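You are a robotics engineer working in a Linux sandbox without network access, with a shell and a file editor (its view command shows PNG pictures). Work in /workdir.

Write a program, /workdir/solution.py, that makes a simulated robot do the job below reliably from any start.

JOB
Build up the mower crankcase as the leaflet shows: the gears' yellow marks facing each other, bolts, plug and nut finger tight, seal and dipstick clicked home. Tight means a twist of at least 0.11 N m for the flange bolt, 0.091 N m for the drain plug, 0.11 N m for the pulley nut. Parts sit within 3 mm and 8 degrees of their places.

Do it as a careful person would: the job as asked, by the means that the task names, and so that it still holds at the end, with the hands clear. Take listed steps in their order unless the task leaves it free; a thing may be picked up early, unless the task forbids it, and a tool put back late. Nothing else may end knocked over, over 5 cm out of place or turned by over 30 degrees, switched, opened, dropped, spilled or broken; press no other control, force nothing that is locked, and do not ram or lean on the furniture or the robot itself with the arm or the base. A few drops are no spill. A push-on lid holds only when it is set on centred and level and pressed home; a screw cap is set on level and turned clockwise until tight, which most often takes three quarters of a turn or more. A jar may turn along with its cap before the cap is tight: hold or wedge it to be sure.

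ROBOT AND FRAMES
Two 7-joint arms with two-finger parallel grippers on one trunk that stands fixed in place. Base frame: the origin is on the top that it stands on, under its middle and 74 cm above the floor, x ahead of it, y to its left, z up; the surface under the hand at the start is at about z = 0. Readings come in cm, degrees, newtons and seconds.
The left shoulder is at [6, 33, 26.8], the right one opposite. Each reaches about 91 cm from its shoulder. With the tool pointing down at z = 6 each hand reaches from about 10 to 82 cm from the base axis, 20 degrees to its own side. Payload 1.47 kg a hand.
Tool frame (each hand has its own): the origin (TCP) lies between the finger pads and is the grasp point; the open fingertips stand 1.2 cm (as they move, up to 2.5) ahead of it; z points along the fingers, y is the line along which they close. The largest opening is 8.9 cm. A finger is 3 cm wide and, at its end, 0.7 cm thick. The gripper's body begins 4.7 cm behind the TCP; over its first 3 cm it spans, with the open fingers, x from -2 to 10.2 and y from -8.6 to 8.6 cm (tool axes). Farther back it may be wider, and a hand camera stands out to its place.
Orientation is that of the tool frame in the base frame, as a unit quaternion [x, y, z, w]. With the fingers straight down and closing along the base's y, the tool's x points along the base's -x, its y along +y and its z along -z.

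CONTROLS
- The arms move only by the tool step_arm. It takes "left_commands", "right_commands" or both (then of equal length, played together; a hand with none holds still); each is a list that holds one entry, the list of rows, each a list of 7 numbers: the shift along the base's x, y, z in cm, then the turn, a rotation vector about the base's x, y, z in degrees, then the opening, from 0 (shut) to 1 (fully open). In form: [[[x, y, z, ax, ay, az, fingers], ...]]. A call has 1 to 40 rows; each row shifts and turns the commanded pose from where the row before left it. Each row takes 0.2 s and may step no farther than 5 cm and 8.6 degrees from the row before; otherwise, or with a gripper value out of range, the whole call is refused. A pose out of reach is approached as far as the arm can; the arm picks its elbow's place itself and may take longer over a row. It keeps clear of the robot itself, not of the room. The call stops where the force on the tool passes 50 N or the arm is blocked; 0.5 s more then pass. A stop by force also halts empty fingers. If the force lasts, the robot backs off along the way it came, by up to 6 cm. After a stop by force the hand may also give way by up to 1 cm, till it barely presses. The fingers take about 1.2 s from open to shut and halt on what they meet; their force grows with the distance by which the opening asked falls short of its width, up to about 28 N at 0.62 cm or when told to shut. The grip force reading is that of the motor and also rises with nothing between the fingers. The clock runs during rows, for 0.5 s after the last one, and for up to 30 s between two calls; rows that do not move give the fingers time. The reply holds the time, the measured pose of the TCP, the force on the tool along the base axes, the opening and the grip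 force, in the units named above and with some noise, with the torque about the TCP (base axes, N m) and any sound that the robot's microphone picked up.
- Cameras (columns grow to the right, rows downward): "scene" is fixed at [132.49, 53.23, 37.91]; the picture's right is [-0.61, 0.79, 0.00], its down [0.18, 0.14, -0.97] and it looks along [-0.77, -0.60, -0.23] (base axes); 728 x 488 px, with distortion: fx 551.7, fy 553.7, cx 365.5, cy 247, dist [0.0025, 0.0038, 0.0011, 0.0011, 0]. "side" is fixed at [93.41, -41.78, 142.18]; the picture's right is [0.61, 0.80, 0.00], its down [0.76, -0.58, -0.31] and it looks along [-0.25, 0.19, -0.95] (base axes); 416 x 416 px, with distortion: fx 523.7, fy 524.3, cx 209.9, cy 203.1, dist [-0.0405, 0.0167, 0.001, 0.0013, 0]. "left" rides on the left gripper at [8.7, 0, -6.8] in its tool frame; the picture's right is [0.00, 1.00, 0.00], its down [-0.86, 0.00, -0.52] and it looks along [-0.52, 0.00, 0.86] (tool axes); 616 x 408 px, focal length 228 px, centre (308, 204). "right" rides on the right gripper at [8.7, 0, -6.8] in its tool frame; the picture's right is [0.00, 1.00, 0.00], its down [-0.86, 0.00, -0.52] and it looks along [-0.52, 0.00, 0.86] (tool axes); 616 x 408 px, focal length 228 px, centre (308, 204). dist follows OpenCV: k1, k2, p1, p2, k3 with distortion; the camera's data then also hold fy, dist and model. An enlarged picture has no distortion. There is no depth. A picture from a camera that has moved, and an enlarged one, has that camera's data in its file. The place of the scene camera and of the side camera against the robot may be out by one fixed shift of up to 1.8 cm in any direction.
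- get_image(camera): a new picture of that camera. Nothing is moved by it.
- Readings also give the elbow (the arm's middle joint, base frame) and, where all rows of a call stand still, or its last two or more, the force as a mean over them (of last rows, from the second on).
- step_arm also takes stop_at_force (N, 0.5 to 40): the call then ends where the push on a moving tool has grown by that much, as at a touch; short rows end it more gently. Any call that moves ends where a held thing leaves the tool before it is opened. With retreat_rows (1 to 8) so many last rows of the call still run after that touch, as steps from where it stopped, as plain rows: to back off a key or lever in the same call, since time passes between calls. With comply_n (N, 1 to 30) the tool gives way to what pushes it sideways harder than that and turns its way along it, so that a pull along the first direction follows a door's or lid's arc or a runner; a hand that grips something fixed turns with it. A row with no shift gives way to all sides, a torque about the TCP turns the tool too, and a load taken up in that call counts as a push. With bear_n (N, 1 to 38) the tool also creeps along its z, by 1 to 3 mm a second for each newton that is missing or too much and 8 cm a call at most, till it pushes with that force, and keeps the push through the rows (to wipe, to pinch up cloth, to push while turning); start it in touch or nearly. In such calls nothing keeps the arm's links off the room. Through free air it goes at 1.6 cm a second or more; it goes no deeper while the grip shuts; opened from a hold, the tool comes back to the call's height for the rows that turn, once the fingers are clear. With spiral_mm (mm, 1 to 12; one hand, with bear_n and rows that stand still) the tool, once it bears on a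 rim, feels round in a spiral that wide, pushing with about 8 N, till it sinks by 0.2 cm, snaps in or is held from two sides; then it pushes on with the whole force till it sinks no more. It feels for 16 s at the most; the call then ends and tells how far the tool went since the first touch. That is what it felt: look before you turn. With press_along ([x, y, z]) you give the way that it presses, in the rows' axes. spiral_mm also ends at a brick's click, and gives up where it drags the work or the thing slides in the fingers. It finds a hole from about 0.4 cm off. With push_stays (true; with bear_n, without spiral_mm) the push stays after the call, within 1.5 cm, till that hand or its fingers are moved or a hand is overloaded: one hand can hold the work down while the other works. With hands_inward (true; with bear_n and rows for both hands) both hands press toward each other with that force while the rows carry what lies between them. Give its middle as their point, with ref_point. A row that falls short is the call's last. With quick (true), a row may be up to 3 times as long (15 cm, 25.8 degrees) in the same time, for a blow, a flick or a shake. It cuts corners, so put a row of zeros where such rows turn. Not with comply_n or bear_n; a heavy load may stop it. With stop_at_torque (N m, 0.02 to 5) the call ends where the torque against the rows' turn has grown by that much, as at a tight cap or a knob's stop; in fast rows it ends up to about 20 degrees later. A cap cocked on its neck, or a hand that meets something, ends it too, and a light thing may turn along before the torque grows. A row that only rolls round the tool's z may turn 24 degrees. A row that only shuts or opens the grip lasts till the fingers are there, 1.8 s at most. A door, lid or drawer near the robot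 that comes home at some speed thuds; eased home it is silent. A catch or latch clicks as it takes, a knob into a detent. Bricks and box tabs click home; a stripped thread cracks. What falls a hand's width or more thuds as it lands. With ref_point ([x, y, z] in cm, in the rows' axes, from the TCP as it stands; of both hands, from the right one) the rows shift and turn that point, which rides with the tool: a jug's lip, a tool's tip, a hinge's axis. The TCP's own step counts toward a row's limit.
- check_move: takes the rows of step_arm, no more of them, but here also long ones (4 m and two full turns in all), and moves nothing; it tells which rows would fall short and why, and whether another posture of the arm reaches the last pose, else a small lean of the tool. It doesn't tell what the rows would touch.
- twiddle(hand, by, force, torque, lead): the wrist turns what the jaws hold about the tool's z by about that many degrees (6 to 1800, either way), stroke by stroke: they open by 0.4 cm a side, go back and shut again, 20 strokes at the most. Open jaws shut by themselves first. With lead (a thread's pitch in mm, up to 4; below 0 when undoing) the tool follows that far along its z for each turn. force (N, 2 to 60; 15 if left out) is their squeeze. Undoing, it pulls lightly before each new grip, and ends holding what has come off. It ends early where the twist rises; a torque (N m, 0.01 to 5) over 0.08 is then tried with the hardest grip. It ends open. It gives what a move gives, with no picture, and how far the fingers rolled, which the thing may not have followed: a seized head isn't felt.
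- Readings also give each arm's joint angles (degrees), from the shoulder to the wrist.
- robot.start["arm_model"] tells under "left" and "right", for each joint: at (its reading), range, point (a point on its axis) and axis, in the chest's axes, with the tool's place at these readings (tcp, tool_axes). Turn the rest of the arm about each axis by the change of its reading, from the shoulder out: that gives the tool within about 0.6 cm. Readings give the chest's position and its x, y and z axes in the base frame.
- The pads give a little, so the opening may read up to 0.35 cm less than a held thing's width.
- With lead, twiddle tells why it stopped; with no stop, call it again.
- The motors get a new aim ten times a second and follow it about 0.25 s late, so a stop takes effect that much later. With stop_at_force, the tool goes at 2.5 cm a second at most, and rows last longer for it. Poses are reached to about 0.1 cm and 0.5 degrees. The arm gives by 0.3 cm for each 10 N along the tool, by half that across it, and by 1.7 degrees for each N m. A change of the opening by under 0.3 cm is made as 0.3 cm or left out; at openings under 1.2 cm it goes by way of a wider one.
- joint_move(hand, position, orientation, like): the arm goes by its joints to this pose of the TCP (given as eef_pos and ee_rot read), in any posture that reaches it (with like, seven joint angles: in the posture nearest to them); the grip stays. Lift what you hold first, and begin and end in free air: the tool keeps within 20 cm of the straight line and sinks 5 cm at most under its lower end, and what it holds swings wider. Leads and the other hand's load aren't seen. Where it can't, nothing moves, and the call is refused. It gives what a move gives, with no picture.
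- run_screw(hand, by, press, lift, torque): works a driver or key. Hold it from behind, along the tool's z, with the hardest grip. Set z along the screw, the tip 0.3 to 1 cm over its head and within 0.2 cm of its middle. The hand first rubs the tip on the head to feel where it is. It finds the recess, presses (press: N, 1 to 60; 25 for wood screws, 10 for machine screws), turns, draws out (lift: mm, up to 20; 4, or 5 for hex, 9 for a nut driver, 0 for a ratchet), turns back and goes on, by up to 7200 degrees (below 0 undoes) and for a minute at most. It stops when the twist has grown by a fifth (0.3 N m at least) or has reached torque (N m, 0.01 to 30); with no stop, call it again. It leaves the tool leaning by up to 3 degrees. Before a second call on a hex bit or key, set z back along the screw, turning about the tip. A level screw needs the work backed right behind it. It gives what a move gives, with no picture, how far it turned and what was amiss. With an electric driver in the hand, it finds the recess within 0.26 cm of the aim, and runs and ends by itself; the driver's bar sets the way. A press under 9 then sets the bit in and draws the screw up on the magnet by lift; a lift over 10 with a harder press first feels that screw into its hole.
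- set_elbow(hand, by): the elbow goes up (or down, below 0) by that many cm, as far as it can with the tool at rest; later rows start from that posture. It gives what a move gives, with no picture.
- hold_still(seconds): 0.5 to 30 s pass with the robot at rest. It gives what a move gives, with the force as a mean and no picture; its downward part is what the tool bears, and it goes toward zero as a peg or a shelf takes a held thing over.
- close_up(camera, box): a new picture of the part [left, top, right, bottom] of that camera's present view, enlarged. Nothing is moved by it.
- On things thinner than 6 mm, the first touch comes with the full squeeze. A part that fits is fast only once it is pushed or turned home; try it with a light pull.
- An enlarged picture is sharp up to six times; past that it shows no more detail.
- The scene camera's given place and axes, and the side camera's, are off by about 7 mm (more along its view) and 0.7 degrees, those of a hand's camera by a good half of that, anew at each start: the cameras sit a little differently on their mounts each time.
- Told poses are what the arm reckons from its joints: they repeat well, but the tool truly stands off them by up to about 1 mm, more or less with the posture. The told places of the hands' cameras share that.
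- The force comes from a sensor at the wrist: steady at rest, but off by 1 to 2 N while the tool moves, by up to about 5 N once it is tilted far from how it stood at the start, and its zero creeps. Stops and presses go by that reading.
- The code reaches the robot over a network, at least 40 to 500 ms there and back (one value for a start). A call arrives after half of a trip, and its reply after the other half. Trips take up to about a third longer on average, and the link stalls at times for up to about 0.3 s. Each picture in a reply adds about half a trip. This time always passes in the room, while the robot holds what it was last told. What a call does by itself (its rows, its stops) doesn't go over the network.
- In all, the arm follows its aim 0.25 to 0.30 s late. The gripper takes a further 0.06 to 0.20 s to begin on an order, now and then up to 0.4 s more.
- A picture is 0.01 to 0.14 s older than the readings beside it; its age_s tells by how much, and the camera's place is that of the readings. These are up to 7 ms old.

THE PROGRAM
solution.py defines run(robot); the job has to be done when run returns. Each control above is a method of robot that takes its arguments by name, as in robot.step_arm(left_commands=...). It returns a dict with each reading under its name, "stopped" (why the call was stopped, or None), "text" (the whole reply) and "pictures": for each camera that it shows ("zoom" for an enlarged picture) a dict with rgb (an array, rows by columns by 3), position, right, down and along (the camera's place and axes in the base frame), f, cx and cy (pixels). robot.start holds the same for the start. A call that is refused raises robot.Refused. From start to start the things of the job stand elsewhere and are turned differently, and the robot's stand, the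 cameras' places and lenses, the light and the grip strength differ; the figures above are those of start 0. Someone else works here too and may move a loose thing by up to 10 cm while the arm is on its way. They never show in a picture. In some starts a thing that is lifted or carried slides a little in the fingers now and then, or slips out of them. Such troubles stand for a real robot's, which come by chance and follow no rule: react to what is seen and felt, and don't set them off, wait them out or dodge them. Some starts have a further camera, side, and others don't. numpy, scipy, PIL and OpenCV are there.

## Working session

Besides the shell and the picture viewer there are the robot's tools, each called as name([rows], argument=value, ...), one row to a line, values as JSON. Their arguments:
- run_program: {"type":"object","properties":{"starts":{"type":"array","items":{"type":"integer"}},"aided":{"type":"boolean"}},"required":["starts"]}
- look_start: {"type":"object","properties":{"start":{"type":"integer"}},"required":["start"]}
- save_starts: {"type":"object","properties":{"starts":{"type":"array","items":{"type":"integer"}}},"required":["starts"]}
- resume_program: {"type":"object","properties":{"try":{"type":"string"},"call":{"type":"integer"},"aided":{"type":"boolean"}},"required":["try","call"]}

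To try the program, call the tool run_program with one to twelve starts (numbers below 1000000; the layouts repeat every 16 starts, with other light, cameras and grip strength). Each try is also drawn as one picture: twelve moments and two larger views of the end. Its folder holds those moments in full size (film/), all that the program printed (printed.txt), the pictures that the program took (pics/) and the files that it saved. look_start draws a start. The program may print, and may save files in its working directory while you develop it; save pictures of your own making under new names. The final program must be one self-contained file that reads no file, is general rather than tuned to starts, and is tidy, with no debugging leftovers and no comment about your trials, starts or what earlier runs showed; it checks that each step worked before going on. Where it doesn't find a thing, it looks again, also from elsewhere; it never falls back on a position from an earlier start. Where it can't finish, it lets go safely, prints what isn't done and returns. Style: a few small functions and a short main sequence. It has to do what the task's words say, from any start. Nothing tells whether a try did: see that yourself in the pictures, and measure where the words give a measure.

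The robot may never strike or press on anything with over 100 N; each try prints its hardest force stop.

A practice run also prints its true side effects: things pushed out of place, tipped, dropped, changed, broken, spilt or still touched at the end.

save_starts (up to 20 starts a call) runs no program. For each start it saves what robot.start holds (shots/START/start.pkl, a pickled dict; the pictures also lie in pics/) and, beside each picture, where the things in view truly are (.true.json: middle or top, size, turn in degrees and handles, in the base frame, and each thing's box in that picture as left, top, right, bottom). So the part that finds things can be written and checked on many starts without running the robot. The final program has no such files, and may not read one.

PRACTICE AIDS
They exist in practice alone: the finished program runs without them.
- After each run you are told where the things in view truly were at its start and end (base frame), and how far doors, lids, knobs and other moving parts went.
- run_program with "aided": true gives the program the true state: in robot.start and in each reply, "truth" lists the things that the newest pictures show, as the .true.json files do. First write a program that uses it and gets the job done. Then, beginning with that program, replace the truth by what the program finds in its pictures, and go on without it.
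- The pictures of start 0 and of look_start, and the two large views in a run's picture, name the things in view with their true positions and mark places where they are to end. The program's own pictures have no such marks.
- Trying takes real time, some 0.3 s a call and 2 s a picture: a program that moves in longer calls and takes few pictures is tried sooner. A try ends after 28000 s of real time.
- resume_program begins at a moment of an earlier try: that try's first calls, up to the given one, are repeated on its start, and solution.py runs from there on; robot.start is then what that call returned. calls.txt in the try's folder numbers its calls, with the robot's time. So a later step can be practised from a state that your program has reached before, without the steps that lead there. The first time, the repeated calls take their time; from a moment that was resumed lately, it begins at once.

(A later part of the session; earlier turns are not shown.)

```bash
cd /workdir && wc -l src/*.py && cat src/a_geometry.py src/b_vision.py
```

```text
   74 src/a_geometry.py
  218 src/b_vision.py
  136 src/c_models.py
  204 src/d_search.py
  277 src/e_hand.py
  129 src/f_bench.py
   98 src/g_grasps.py
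  166 src/h_handling.py
   79 src/i_gasket.py
  155 src/j_building.py
   53 src/z_main.py
 1589 total
"""Builds up the mower crankcase as the leaflet shows.

Every part is found with the hand cameras by fitting a model of its edges, picked with a grasp that
is checked against a height map, measured again in the hand, put in and inspected.
Lengths are in cm, angles in degrees, forces in N. Poses are 4x4 matrices.
"""
import copy
import itertools

import cv2
import numpy as np
from scipy import ndimage, optimize
from scipy.spatial.transform import Rotation

X, Y, Z = np.eye(3)
RANDOM = np.random.default_rng(0)


# ---------------------------------------------------------------- poses

def shift(x=0.0, y=0.0, z=0.0):
    pose = np.eye(4)
    pose[:3, 3] = x, y, z
    return pose


def turn(axis, degrees=1.0):
    pose = np.eye(4)
    pose[:3, :3] = cv2.Rodrigues(np.radians(degrees) * np.asarray(axis, float))[0]
    return pose


def frame(position, axes):
    pose = shift(*position)
    pose[:3, :3] = axes
    return pose


def nudge(pose, step):
    """The pose shifted by step[:3] and turned about its own origin by step[3:], in the outer axes."""
    return frame(pose[:3, 3] + step[:3], turn(step[3:])[:3, :3] @ pose[:3, :3])


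def offset(start, end):
    """The step for which nudge(start, step) is end."""
    spin = Rotation.from_matrix(end[:3, :3] @ start[:3, :3].T).as_rotvec()
    return np.r_[end[:3, 3] - start[:3, 3], np.degrees(spin)]


def carry(pose, points):
    return np.asarray(points) @ pose[:3, :3].T + pose[:3, 3]


def norm(vectors):
    return np.linalg.norm(vectors, axis=-1)


def unit(vectors):
    return vectors / (norm(vectors)[..., None] + 1e-12)


def heading(vector):
    return np.degrees(np.arctan2(vector[1], vector[0]))


def tilt(pose):
    return np.degrees(np.arccos(np.clip(pose[2, 2], -1, 1)))


def wrap(angle, period=360.0):
    return (angle + period / 2) % period - period / 2


inv = np.linalg.inv


# ---------------------------------------------------------------- edge models and their fit

def dotted(corners, spacing):
    """Evenly spaced points along a polyline, each followed by its direction."""
    corners = np.asarray(corners, float)
    run = np.r_[0, np.cumsum(norm(np.diff(corners, axis=0)))]
    count = max(int(run[-1] / spacing), 1)
    at = (np.arange(count) + 0.5) * run[-1] / count
    leg = np.searchsorted(run, at) - 1
    way = unit(corners[leg + 1] - corners[leg])
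    return np.c_[corners[leg] + way * (at - run[leg])[:, None], way]


def ring(radius, z, x=0.0, y=0.0, section=None):
    angle = np.radians(np.arange(0, 360.1, 0.5))
    radius = radius * (section(angle) if section else 1)
    return np.c_[x + radius * np.cos(angle), y + radius * np.sin(angle), z + 0 * angle]


def hexagon(angle):
    """Radius of a hexagon whose flats, one of them towards y, lie at distance 1."""
    return 1 / np.cos(angle % (np.pi / 3) - np.pi / 6)


class Shape:
    """What a part looks like, in its own frame.

    A solid is a closed (radius, z) profile swept round z, with an optional cross-section in place
    of the circle; its corners give edges and it hides what lies behind it, except along the bore.
    Lines are further edges. Pieces are convex point sets that together enclose the solids.
    """

    def __init__(self, *solids, lines=(), bore=0.0, spacing=0.12):
        self.solids, self.pieces, self.bore = [], [], bore
        marks, walls = [dotted(line, spacing) for line in lines], []
        for profile, section in solids:
            profile = np.array(profile, float)
            mask = cv2.fillPoly(np.zeros((1000, 400), 'u1'), [np.int32(profile * 50 + [0.5, 200.5])], 1)
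            self.solids.append((cv2.erode(mask, np.ones((3, 3))), section))
            marks += [dotted(ring(r, z, section=section), spacing) for r, z in profile if r > 0]
            for (r0, z0), (r1, z1) in zip(profile, np.roll(profile, -1, 0)):
                side = dotted([(r0, 0, z0), (r1, 0, z1)], spacing / 2)
                if z1 > z0:
                    ends = [ring(r, z, section=section if section is hexagon else None)[::30]
                            for r, z in ((r0, z0), (r1, z1))]
                    self.pieces.append(np.vstack(np.linspace(*ends, int((z1 - z0) / 0.4) + 2)))
                if z1 - z0 > 0.15 and section is None:
                    walls.append(side)
                elif z1 - z0 > 0.15 and section is hexagon:
                    side = dotted([(r0 * 1.155, 0, z0), (r1 * 1.155, 0, z1)], spacing)
                    marks += [side @ np.kron(np.eye(2), turn(Z, a)[:3, :3]) for a in range(0, 360, 60)]
        self.marks, self.walls = np.vstack(marks), np.vstack(walls or [np.zeros((0, 6))])
        self.size = norm(np.ptp(self.marks[:, :3], axis=0))

    def contains(self, points):
        x, y, z = np.moveaxis(points, -1, 0)
        row, inside = np.clip(z * 50 + 200.5, 0, 999).astype(int), np.zeros(x.shape, bool)
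        for mask, section in self.solids:
            radius = np.hypot(x, y) / (section(np.arctan2(y, x)) if section else 1)
            inside |= mask[row, np.minimum(radius * 50 + 0.5, 399).astype(int)] > 0
        return inside & (np.hypot(x, y) >= self.bore)

    def hides(self, points, eye):
        steps = np.arange(0.06, self.size, max(0.1, self.size / 50))[:, None, None]
        return self.contains(points + steps * unit(eye - points)).any(0)

    def edges(self, eye):
        """The corner and outline points that are seen from eye, with their directions."""
        r, _, z, dr, _, dz = self.walls.T
        cosine = (r + (eye[2] - z) * dr / dz) / (np.hypot(*eye[:2]) + 1e-9)
        edges = [self.marks]
        for side in (-1, 1):
            angle = np.arctan2(eye[1], eye[0]) + side * np.arccos(np.clip(cosine, -1, 1))
            c, s = np.cos(angle), np.sin(angle)
            edges.append(np.c_[r * c, r * s, z, dr * c, dr * s, dz][np.abs(cosine) < 1])
        edges = np.vstack(edges)
        return edges[~self.hides(edges[:, :3], eye)] if self.solids else edges


def clearness(tensor, nx, ny):
    """How clearly (0 to 1) the picture changes along (nx, ny) and not across it."""
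    xx, xy, yy = np.moveaxis(tensor, -1, 0)
    along = np.maximum(xx * nx * nx + 2 * xy * nx * ny + yy * ny * ny, 0)
    clear = np.maximum(np.sqrt(along) - np.sqrt(np.maximum(xx + yy - along, 0)), 0)
    return clear / (clear + 0.03)


class View:
    """A picture together with its camera's pose (columns right, down, along)."""

    def __init__(self, picture, pose):
        self.rgb, self.pose, self.f = picture['rgb'], pose, picture['f']
        self.centre = np.array([picture['cx'], picture['cy']]) - 0.5
        self.blind, self.cache = np.zeros(self.rgb.shape[:2], 'u1'), {}
        level = cv2.GaussianBlur(np.log(self.rgb.astype('f4') + 25), (0, 0), 0.9)
        gx, gy = (cv2.Scharr(level, -1, dx, 1 - dx, scale=1 / 32) for dx in (1, 0))
        self.tensor = np.dstack([(gx * gx).mean(2), (gx * gy).mean(2), (gy * gy).mean(2)])

    def project(self, points):
        local = (points - self.pose[:3, 3]) @ self.pose[:3, :3]
        return self.centre + self.f * local[..., :2] / np.maximum(local[..., 2:], 0.1)

    def ray(self, pixels, z):
        """Where the lines of sight through these pixels meet the height z."""
        way = np.insert((np.asarray(pixels) - self.centre) / self.f, 2, 1, axis=-1) @ self.pose[:3, :3].T
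        return self.pose[:3, 3] + way * (z - self.pose[2, 3]) / way[..., 2:]

    def silhouette(self, points, grow=0):
        """Mask of the convex hull round the points."""
        corners = cv2.convexHull(np.int32(self.project(points).clip(-5000, 5000) + 0.5))
        mask = cv2.fillConvexPoly(np.zeros_like(self.blind), corners, 1)
        return cv2.dilate(mask, np.ones((2 * grow + 1,) * 2)) > 0

    def shows(self, points):
        """Which points lie in the picture and outside its blind part (fingers, a held thing)."""
        pixels, corner = self.project(points), np.array(self.blind.shape[::-1]) - 3
        u, v = np.int32(np.clip(pixels, 0, corner)).T
        return ((pixels > 2) & (pixels < corner)).all(-1) & (self.blind[v, u] == 0)

    def trace(self, shape, pose):
        """The shape's visible edge points, their pixels and their normals in the picture."""
        edges = shape.edges(carry(inv(pose), self.pose[:3, 3]))
        edges = edges[self.shows(carry(pose, edges[:, :3]))]
        points = carry(pose, edges[:, :3])
        pixels = self.project(points)
        way = unit(self.project(carry(pose, edges[:, :3] + 0.01 * edges[:, 3:])) - pixels)
        return points, pixels, way[:, ::-1] * [1, -1]

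    def sample(self, image, pixels):
        return cv2.remap(image, pixels.astype('f4'), None, cv2.INTER_LINEAR)

    def contrast(self, pixels, normals):
        """How clearly an edge runs across each normal; pixels has a row of places for each."""
        return clearness(self.sample(self.tensor, pixels), *np.float32(normals.T[..., None]))

    def fields(self, slack):
        """For eight directions, the clearest edge within slack pixels of each pixel."""
        if slack not in self.cache:
            fields = [clearness(self.tensor, np.cos(a), np.sin(a)) for a in np.arange(8, dtype='f4') * np.pi / 8]
            fields = [cv2.blur(cv2.dilate(field, np.ones((2 * slack + 1,) * 2)), (3, 3)) for field in fields]
            self.cache[slack] = np.array(fields, 'f2')
        return self.cache[slack]


def profiles(shape, pose, views, basis, reach):
    """Contrast along each edge point's normal, and how far each basis step moves the point on it."""
    along, slopes, steps = [], [], np.arange(-reach, reach + 0.1, 0.5)
    for view in views:
        points, pixels, normals = view.trace(shape, pose)
        if len(points):
            along.append(view.contrast(pixels[:, None] + steps[:, None] * normals[:, None], normals))
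            moved = points + 0.01 * (basis[:, None, :3]
                                     + np.cross(np.radians(basis[:, None, 3:]), points - pose[:3, 3]))
            slopes.append(((view.project(moved) - pixels) * normals).sum(-1).T * 100)
    if not along:
        return np.zeros((1, len(steps))), np.zeros((1, len(basis)))
    return np.vstack(along), np.vstack(slopes)


def explore(along, slopes, start):
    """Random search, narrowing as it goes, for the step that lays most points on edges."""
    some = RANDOM.permutation(len(along))[:250]
    along, slopes, middle = along[some], slopes[some], along.shape[1] // 2
    mean, root = np.zeros(len(start)), np.eye(len(start))
    for count in (1500, 500, 300, 300, 300, 300):
        width = int(np.clip(np.median(norm(slopes @ root)) * 0.5, 2, 40))
        wide = ndimage.uniform_filter1d(ndimage.maximum_filter1d(along, width, 1), width + 1, 1)
        steps = mean + RANDOM.normal(size=(count, len(start))) @ root.T
        at = np.clip(2 * steps @ slopes.T + middle + 0.5, 0, 2 * middle).astype(int)
        merit = wide[np.arange(len(wide)), at].mean(1) - 0.002 * ((start + steps) ** 2).sum(1)
        best = np.argsort(-merit)[:20]
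        elite = steps[best] - steps[best[:4]].mean(0)
        mean = steps[best[:4]].mean(0)
        root = np.linalg.cholesky(elite.T @ elite / 20 + 0.05 * root @ root.T)
    return mean


def settle(along, slopes, start):
    """The step that lays the points on their nearest edges, by weighted least squares."""
    peaks = np.where(along >= ndimage.maximum_filter1d(along, 3, 1), along, 0)
    left, right = np.roll(along, 1, 1), np.roll(along, -1, 1)
    fine = np.clip((right - left) / (2 * (2 * along - left - right) + 1e-6), -0.5, 0.5)
    at = (np.arange(along.shape[1]) - along.shape[1] // 2 + fine) / 2
    step = np.zeros(len(start))
    for width in (2.0, 1.5, 1.2, 1.0, 0.8, 0.8):
        pull = peaks ** 2 * np.exp(-0.5 * ((at - (slopes @ step)[:, None]) / width) ** 2)
        total = pull.sum(1) + 1e-9
        weighted = slopes.T * (total / (total + 0.15)) * 0.3
        step = np.linalg.solve(weighted @ slopes + np.eye(len(step)),
                               weighted @ ((pull * at).sum(1) / total) - start)
    return step


def fit(shape, pose, views, spread, about=None, searches=1):
    """The pose near the given one that suits the views best, and how well it does (0 to 1).

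    spread tells how far it may be off: three shifts and three turns, in the frame about if one is given.
    """
    about = shift(*pose[:3, 3]) if about is None else about
    basis = (np.kron(np.eye(2), about[:3, :3]) * spread).T[np.array(spread) > 0]
    basis[:, :3] += np.cross(np.radians(basis[:, 3:]), pose[:3, 3] - about[:3, 3])
    step, found = np.zeros(len(basis)), pose
    for search in range(searches):
        scale = 0.4 ** search
        reach = np.percentile(norm(profiles(shape, found, views, basis * scale, 1)[1]), 90)
        along, slopes = profiles(shape, found, views, basis * scale, int(np.clip(2.5 * reach, 6, 120)))
        step += scale * explore(along, slopes, step)
        found = nudge(pose, step @ basis)
    for _ in range(3):
        step += settle(*profiles(shape, found, views, basis, 7), step)
        found = nudge(pose, step @ basis)
    return found, match(shape, found, views)


def match(shape, pose, views):
    return float(profiles(shape, pose, views, np.eye(6)[:1], 1)[0].max(1).mean())
```

```bash
cd /workdir && cat src/c_models.py src/d_search.py
```

```text
# ---------------------------------------------------------------- the case and its parts
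# Places are given in the case's frame: under its middle, at the height of the table.

BOARD, RIM = 1.0, 9.48
LID = RIM + 0.2
CRANK, CAM_BORE, GOVERNOR_PIN = (0, -1.85), (0, 3.55), (0, -5.45)
CRANK_STEPS = [(1.4, 7.63), (1.1, 9.4), (1.0, 13.5), (0.8, 15.5), (0.5, 17.15)]
BOLT_HOLES = [(5.1, 8.46), (-5.1, -8.46), (5.1, -8.46), (-5.1, 8.46)]
DOWEL_HOLES = [(-6.05, -4.0), (6.05, 4.0)]
DIPSTICK_HOLE, DRAIN_HOLE = (2.9, -5.95), (2.2, 5.15)


def rounded_box(x, y, radius, z):
    angles = np.radians([90 * k + a for k in range(5) for a in (0, 30, 60, 90)][:17])
    corners = np.repeat([(1, 1), (-1, 1), (-1, -1), (1, -1), (1, 1)], 4, 0)[:17] * [x - radius, y - radius]
    return np.c_[corners + radius * np.c_[np.cos(angles), np.sin(angles)], np.full(17, z)]


def joint_face(z):
    """The outline that case, gasket and cover share: a rounded box with six eyes."""
    lines = [[(-2.5, 8.77 * s, z), (2.5, 8.77 * s, z)] for s in (1, -1)]
    lines += [[(5.42 * s, -5.9 * s, z), (5.42 * s, 3.1 * s, z)] for s in (1, -1)]
    for x, y in BOLT_HOLES + DOWEL_HOLES:
        corner = (x, y) in BOLT_HOLES
        eye = ring(1.1 if corner else 1.04, z, x, y)[1:]
        lines += [ring(0.45 if corner else 0.55, z, x, y),
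                  np.roll(eye, 230 - 2 * round(heading((x, 0.6 * y * corner))), 0)[:460]]
    return lines


def teeth(count, root, tooth_at):
    """Cross-section of a gear of radius 1 with a tooth at the angle tooth_at."""
    def section(angle):
        phase = np.abs(wrap((np.degrees(angle) - tooth_at) * count / 360, 1))
        return np.interp(phase, (0.035, 0.175, 0.25), (1, (1 + root) / 2, root))
    return section


def rod(*profile, section=None):
    return [(0, profile[0][1]), *profile, (0, profile[-1][1])], section


def tube(*profile):
    return profile, None


class Part:
    """A kind of part. Its frame has the origin under it and stands as it is built in.

    rests: the tilts in which it may lie about. period: the turn about z after which its shape looks
    the same (0 if it is round). mark: a spot of yellow paint. flat: the edge of a D-shaped hole.
    """

    def __init__(self, name, colour, shape, rests=(0,), period=0, count=1, mark=None, flat=None, pieces=None):
        self.name, self.colour, self.shape, self.count = name, colour, shape, count
        self.rests, self.period, self.mark, self.flat = rests, period, mark, flat
        self.pieces = pieces or shape.pieces
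        self.points = np.vstack(self.pieces)
        self.height, self.radius = self.points[:, 2].max(), norm(self.points[:, :2]).max()
        self.middle, self.flip = np.array([0, 0, self.height / 2]), shift(z=self.height) @ turn(X, 180)

    def attitudes(self, rest):
        """Ways to lie on a level top at this tilt, with the middle over the origin."""
        upright = rest % 180 == 0
        step = np.clip(30 / self.radius, 4, 20) if upright else 15
        for angle in np.arange(0, max(self.period, 1) if upright else 360, step):
            pose = turn(Z, angle) @ turn(Y, rest) @ shift(*-self.middle)
            yield shift(z=-carry(pose, self.points)[:, 2].min()) @ pose


def slab(lines, bottom=0.0):
    points = np.vstack([dotted(line, 0.7)[:, :3] for line in lines])
    return np.vstack([points, points * [1, 1, 0] + bottom * Z])


CASE = Shape(lines=[*joint_face(RIM), rounded_box(4.7, 8.05, 2.15, RIM)], spacing=0.2)
CRANK_GEAR = Part('crank gear', 'grey', Shape(
    rod((1.97, 0), (1.97, 0.98), section=teeth(16, 0.77, 90)), rod((1.45, 0.98), (1.45, 1.8)),
    lines=[ring(1.16, 1.8)], bore=1.15), period=22.5, mark=(0, 1.33, 1.85))
CAMSHAFT = Part('camshaft', 'grey', Shape(
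    rod((3.8, 2.7), (3.8, 3.62), section=teeth(32, 0.875, 95.625)),
    rod((0.7, 3.62), (0.7, 5.72), (0.52, 6.0)), rod((0.52, 0), (0.7, 0.28), (0.7, 2.7)),
    lines=[ring(2.9, 3.62), ring(1.1, 3.62)], spacing=0.15), rests=(0, 41), period=11.25, mark=(0, -2.2, 3.62))
GOVERNOR_GEAR = Part('governor gear', 'grey', Shape(
    rod((1.97, 0), (1.97, 0.92), section=teeth(16, 0.77, 101.25)), rod((1.22, 0.92), (1.22, 1.37)),
    lines=[ring(0.84, 1.39), ring(0.335, 1.39)]), period=22.5)
SPOOL = Part('governor spool', 'red', Shape(
    rod((0.9, 0), (0.9, 0.15), (0.62, 0.15), (0.62, 1.68), (0.52, 1.8)), spacing=0.08), rests=(0, 99, 180))
THRUST_WASHER = Part('thrust washer', 'orange', Shape(tube((0.98, 0), (1.7, 0), (1.7, 0.19), (0.98, 0.19))))
BEARING = Part('bearing', 'blue', Shape(
    tube((0.98, 0), (2.0, 0), (2.0, 1.1), (1.92, 1.2), (1.03, 1.2), (0.98, 1.1)),
    lines=[ring(1.67, 1.2), ring(1.27, 1.2)]))
DOWEL = Part('dowel', 'steel', Shape(
    rod((0.37, 0), (0.5, 0.14), (0.5, 2.26), (0.37, 2.4)), spacing=0.08), rests=(0, 65, 90), count=2)
GASKET = Part('gasket', 'green', Shape(
    lines=[*joint_face(0.2), rounded_box(4.7, 8.05, 2.15, 0.2)], spacing=0.2),
    period=180, pieces=[slab(joint_face(0.2))])
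BOSSES = [ring(2.2, 3.1, *CRANK), ring(0.85, 2.1, *DIPSTICK_HOLE), ring(0.93, 2.35, *DRAIN_HOLE)]
COVER = Part('cover', 'grey', Shape(lines=[
    *joint_face(1.6), *BOSSES, ring(1.74, 3.1, *CRANK), ring(0.54, 2.1, *DIPSTICK_HOLE),
    ring(0.57, 2.35, *DRAIN_HOLE)], spacing=0.2),
    period=360, pieces=[slab(joint_face(1.6)), *(slab([boss], 1.6) for boss in BOSSES)])
BOLT = Part('bolt', 'steel', Shape(
    rod((0.3, 0), (0.38, 0.1), (0.38, 2.58), (0.9, 2.58), (0.9, 2.71)),
    rod((0.652, 2.71), (0.652, 3.61), (0.575, 3.7), section=hexagon), spacing=0.1),
    rests=(0, 55, 78, 100, 180), period=60, count=4)
SEAL = Part('seal', 'red', Shape(tube(
    (0.96, 0.1), (1.06, 0), (1.5, 0), (1.6, 0.1), (1.6, 0.9), (1.5, 1.0), (1.06, 1.0), (0.96, 0.9))), rests=(0, 35))
DIPSTICK = Part('dipstick', 'yellow', Shape(rod(
    (0.11, 0), (0.2, 0.1), (0.2, 3.33), (0.34, 3.33), (0.47, 3.47), (0.47, 4.04), (1.0, 4.04), (1.0, 5.67),
    (0.8, 5.8)), spacing=0.1), rests=(0, 90))
PLUG = Part('drain plug', 'yellow', Shape(
    rod((0.355, 0), (0.47, 0.12), (0.47, 0.9), (1.0, 0.9), (1.0, 1.02)),
    rod((0.8, 1.02), (0.8, 2.1), section=hexagon), spacing=0.1), rests=(0, 98, 180), period=60)
PULLEY = Part('pulley', 'grey', Shape(
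    rod((2.7, 0), (2.7, 0.18), (1.9, 0.8), (1.9, 1.2), (2.7, 1.82), (2.7, 2.0)), lines=[ring(0.84, 2.0)], bore=0.8),
    flat=Shape(lines=[[(-0.5, y, z), (0.5, y, z)] for y, z in ((-0.67, 2.0), (-0.6, 1.92))], spacing=0.03))
PULLEY_WASHER = Part('pulley washer', 'grey', Shape(tube((0.57, 0), (1.48, 0), (1.48, 0.3), (0.57, 0.3))))
NUT = Part('nut', 'steel', Shape(
    rod((0.82, 0), (0.82, 1.1), section=hexagon), lines=[ring(0.61, 1.1), ring(0.61, 0)], bore=0.53, spacing=0.08),
    rests=(0, 30, 90), period=60)
LARGE = [CAMSHAFT, BEARING, PULLEY, CRANK_GEAR, GOVERNOR_GEAR, DIPSTICK, PLUG, SEAL, SPOOL, THRUST_WASHER,
         PULLEY_WASHER]
SMALL = [BOLT, NUT, DOWEL]
KIT = [part for part in [GASKET, COVER, *LARGE, *SMALL] for _ in range(part.count)]

# The fittings of the kit's board, as boxes: middle x, middle y, half length, half width, top.
CASE_BOXES = [(0, 0, 6.2, 9.6, RIM), (0, 0, 7.1, 5.1, RIM), (-9.2, -1.85, 3.2, 3.6, 8.3), (*CRANK, 1, 1, 17.2)]
FITTINGS = [(0, 0, 16, 41, BOARD), (0, 0, 7.5, 11, 1.8), (5, 17.5, 1.15, 1.15, 5.0), (9.5, -25, 1.3, 1.3, 2.5),
            (13, 24.5, 1.15, 1.15, 2.2), (7, -39, 0.3, 0.3, 2.2), (5, -16.5, 0.85, 0.85, 2.1),
            (5, -16.5, 1.9, 0.25, 1.9), (5, 33, 0.45, 0.45, 2.3), (5, 33, 1.7, 0.25, 1.9),
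            *[(13, y, 1.15, 1.15, 1.8) for y in (-9, -4)], *[(-8, y, 6.3, 0.35, 2.0) for y in (-22, -33)],
            *[(13, y, 0.95, 0.95, 3.55) for y in (2, 7.5, 13, 18.5)]]
TABLE_FRONT, LEAFLET_FRONT = 69.5, 31.0


# ---------------------------------------------------------------- finding things in pictures

class Thing:
    """One part, its pose and how well that suits the pictures."""

    def __init__(self, part, pose, score=1.0):
        self.part, self.pose, self.score = part, pose, score
        self.vague = False

    @property
    def middle(self):
        return carry(self.pose, self.part.middle)

    @property
    def points(self):
        return carry(self.pose, self.part.points)

    def overlaps(self, other):
        return norm((self.middle - other.middle)[:2]) < 0.5 + min(self.part.radius, other.part.radius)

    def gap_to(self, other):
        """From this thing's middle to the other's nearest point, seen from above."""
        return norm((other.points - self.middle)[:, :2]).min()

    def same(self, other):
        """Whether the other thing, which is well seen, is what was taken for this one."""
        return self.gap_to(other) < 0.6 if self.vague else self.part is other.part and self.overlaps(other)


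CAMERA = frame([8.66, 0, -6.8], np.array([[0, 1, 0], [-0.856, 0, -0.517], [-0.517, 0, 0.856]]).T)


def calibrate(views, case):
    """The camera's true place on the hand, the case's pose and the error left, in pixels."""
    points = CASE.marks[::10, :3]
    seen = [view.project(carry(fit(CASE, case, [view], (.8, .8, .8, .5, .5, .5), searches=2)[0], points))
            for _, view in views]

    def errors(x):
        for tool, view in views:
            view.pose = tool @ nudge(CAMERA, x[:6])
        placed = carry(nudge(case, np.r_[x[6:8], 0, 0, 0, x[8]]), points)
        return np.ravel([view.project(placed) - pixels for (_, view), pixels in zip(views, seen)])

    x = optimize.least_squares(errors, np.zeros(9)).x
    return nudge(CAMERA, x[:6]), nudge(case, np.r_[x[6:8], 0, 0, 0, x[8]]), errors(x).std()


def scan(shape, poses, view, reach, step):
    """Each pose slid sideways, by up to reach, to where its edges match best; the best come first."""
    slides = np.mgrid[-reach:reach + 1e-6:step, -reach:reach + 1e-6:step, 0:1].reshape(3, -1).T
    slack = round(0.6 * step * view.f / norm(poses[0][:3, 3] - view.pose[:3, 3]))
    fields, found = view.fields(max(slack, 1)), []
    for pose in poses:
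        points, _, normals = view.trace(shape, pose)
        if len(points) > 20:
            some = np.linspace(0, len(points) - 1, min(len(points), 120)).astype(int)
            bins = np.round(np.arctan2(normals[some, 1], normals[some, 0]) * 8 / np.pi).astype(int) % 8
            u, v = np.moveaxis(view.project(points[some] + slides[:, None]) + 0.5, -1, 0).astype(int)
            merit = fields[bins, v.clip(0, fields.shape[1] - 1), u.clip(0, fields.shape[2] - 1)].mean(1)
            found.append((merit.max(), shift(*slides[merit.argmax()]) @ pose))
    return [pose for _, pose in sorted(found, key=lambda entry: -entry[0])]


def tints(view):
    """Logarithm of red over green and of blue over green for every pixel."""
    level = np.log(cv2.GaussianBlur(view.rgb.astype('f4'), (0, 0), 1) + 8)
    return level[..., ::2] - level[..., 1:2]


def colours(view):
    """Masks of the parts' colours, judged against the tint of the wooden board."""
    tint = tints(view) - view.wood
    wooden = (np.abs(tint + [0, 0.03]) < [0.15, 0.1]).all(-1)
    red, blue = np.moveaxis(tint - (np.median(tint[wooden], 0) if wooden.mean() > 0.1 else 0), -1, 0)
    grey = (blue > 0.11) & (blue < 0.45) & (red > -0.24) & (red < 0.2)
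    return {'grey': grey, 'steel': grey & (view.rgb[..., 1] > 32), 'blue': blue > 0.45,
            'red': (red > 0.38) & (blue > -0.35), 'orange': (red > 0.15) & (blue < -0.2) & (red > -0.6 * blue),
            'yellow': (blue < -0.5) & (red < 0.45), 'green': (red < -0.25) & (blue < 0.4)}


def box_corners(x, y, half_x, half_y, top):
    return np.array(list(itertools.product((x - half_x, x + half_x), (y - half_y, y + half_y), (0, top))))


def floor_at(case, point):
    x, y, _ = carry(inv(case), point)
    return BOARD if abs(x) < FITTINGS[0][2] and abs(y) < FITTINGS[0][3] else 0.0


def yellowness(part, pose, views):
    """How yellow the views are, at most, where the part's mark should be."""
    spot = carry(pose, part.mark)[None]
    seen = [view.sample(view.rgb, view.project(spot)[None])[0, 0] + 8.0 for view in views if view.shows(spot)[0]]
    return max((np.log(green / blue) for _, green, blue in seen), default=0.0)


def orient(part, pose, views):
    """The pose turned about the part's axis so that its flats or its mark lie as in the views."""
    if part.mark:
        turns, merit = np.arange(0, 360, part.period), lambda turned: yellowness(part, turned, views)
    elif part.flat:
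        turns, merit = np.arange(0, 360, 2), lambda turned: match(part.flat, turned, views)
    else:
        turns, merit = range(0, 60 if part.period == 60 else 1, 8), lambda turned: match(part.shape, turned, views)
    return max((pose @ turn(Z, angle) for angle in turns), key=merit)


def guesses(part, spots, floor, view):
    """Likely poses of a part whose patch in the view covers these spots."""
    middle = spots.mean(0)
    spread, ways = np.linalg.eigh(np.cov(spots[:, :2].T))
    place = shift(*cv2.minEnclosingCircle(np.float32(spots[:, :2]))[0], floor)
    slender = part.height > 3 * part.radius
    for rest in part.rests:
        poses = [place @ attitude for attitude in part.attitudes(rest)]
        if slender and rest % 180:
            for way in (ways[:, 1], -ways[:, 1]) if spread[1] > 1.5 * spread[0] else ():
                yield place @ turn(Z, heading(way)) @ next(part.attitudes(rest))
        else:
            reach = 0.5 + 0.3 * norm(spots - middle).max()
            yield from scan(part.shape, poses, view, reach, 0.08 + 0.05 * reach)[:2]


def coverage(part, pose, view, patch):
    """How well (0 to 1) the part would cover a patch of the picture and little else."""
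    body = view.silhouette(carry(pose, part.points))
    if part.shape.solids:
        rows, columns = np.nonzero(body)
        behind = view.ray(np.c_[columns, rows], carry(pose, part.points)[:, 2].min())
        body[rows, columns] = part.shape.hides(carry(inv(pose), behind), carry(inv(pose), view.pose[:3, 3]))
    shared = (body & patch).sum()
    return shared / patch.sum() * (shared / (body.sum() + 1)) ** 0.3


def patches(view, mask):
    """Each patch of the mask as its pixels, their convex hull and the radius (cm) of the circle round it."""
    scale = view.f / view.pose[2, 3] / 1.1
    mask = cv2.morphologyEx(mask.astype('u1'), cv2.MORPH_OPEN, np.ones((3, 3)))
    mask = cv2.morphologyEx(mask, cv2.MORPH_CLOSE, np.ones((int(0.35 * scale) | 1,) * 2))
    for outline in cv2.findContours(mask, cv2.RETR_EXTERNAL, cv2.CHAIN_APPROX_SIMPLE)[0]:
        if cv2.contourArea(cv2.convexHull(outline)) > 0.25 * scale ** 2:
            hull = cv2.fillConvexPoly(np.zeros_like(mask), cv2.convexHull(outline), 1) > 0
            yield hull & (mask > 0), hull, cv2.minEnclosingCircle(outline)[1] / scale


def candidates(part, views, mask, case, *likely):
    """The Things of this kind that the patches of the mask, which belongs to the first view, may be."""
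    view, lean = views[0], 30 / (part.shape.size + 1)
    for pixels, hull, radius in patches(view, mask):
        if not 0.5 * part.radius < radius < 0.9 * part.shape.size:
            continue
        patch = hull if part in (GASKET, COVER, BEARING) else pixels
        half = min(part.height / 2, part.radius)
        floor = floor_at(case, view.ray(np.argwhere(patch).mean(0)[::-1], BOARD + half))
        spots = view.ray(np.argwhere(patch)[:, ::-1], floor + half)
        for pose in [*likely, *guesses(part, spots, floor, view)]:
            pose = fit(part.shape, orient(part, pose, views), views, (.25, .25, .4, lean, lean, lean))[0]
            if part.period == 60:
                pose = fit(part.shape, orient(part, pose, views), views, (.1, .1, .2, 4, 4, 4))[0]
            pose = orient(part, pose, views) if part.mark or part.flat else pose
            score = match(part.shape, pose, views) * coverage(part, pose, view, patch)
            if part.mark and yellowness(part, pose, views) < 0.7:
                score *= 0.6
            yield Thing(part, pose, score * view.shows(carry(pose, part.points)).mean())


def free_colours(view, case, known):
    """The colour masks without the case, the known things and what lies beyond the table."""
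    ahead = view.ray(np.dstack(np.indices(view.blind.shape)[::-1]), 0)[..., 0]
    free = (ahead < TABLE_FRONT + 1) & (ahead > LEAFLET_FRONT - 5) & (view.blind == 0)
    for box in CASE_BOXES:
        free &= ~view.silhouette(carry(case, box_corners(*box)), 2)
    for thing in known:
        if thing.part is not GASKET:
            free &= ~view.silhouette(thing.points, 2)
    masks = {name: mask & free for name, mask in colours(view).items()}
    masks['green'] &= view.silhouette(carry(case, box_corners(*FITTINGS[0])))
    return masks


def inventory(views, case, wanted):
    """The wanted parts that the views show. Small steel parts are only noted, each as a standing bolt."""
    things = []
    for group in ([GASKET, COVER], LARGE):
        masks = [free_colours(view, case, things) for view in views]
        seen = [thing for part in group if part in wanted for view, mask in zip(views, masks)
                for thing in candidates(part, [view], mask[part.colour], case)]
        for thing in sorted(seen, key=lambda thing: -thing.score):
            if thing.score > 0.3 and not any(thing.part is other.part or thing.overlaps(other) for other in things):
                things.append(thing)
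    spots = []
    for view in views:
        for pixels, _, radius in patches(view, free_colours(view, case, things)['steel']):
            place = view.ray(np.argwhere(pixels).mean(0)[::-1], 2.0) * [1, 1, 0]
            if radius < 4:
                spots.append(Thing(BOLT, shift(*place), (tints(view) - view.wood)[pixels, 1].mean()))
    for spot in sorted(spots, key=lambda spot: -spot.score):
        if not any(spot.overlaps(other) for other in things):
            spot.vague = True
            things.append(spot)
    return things
```

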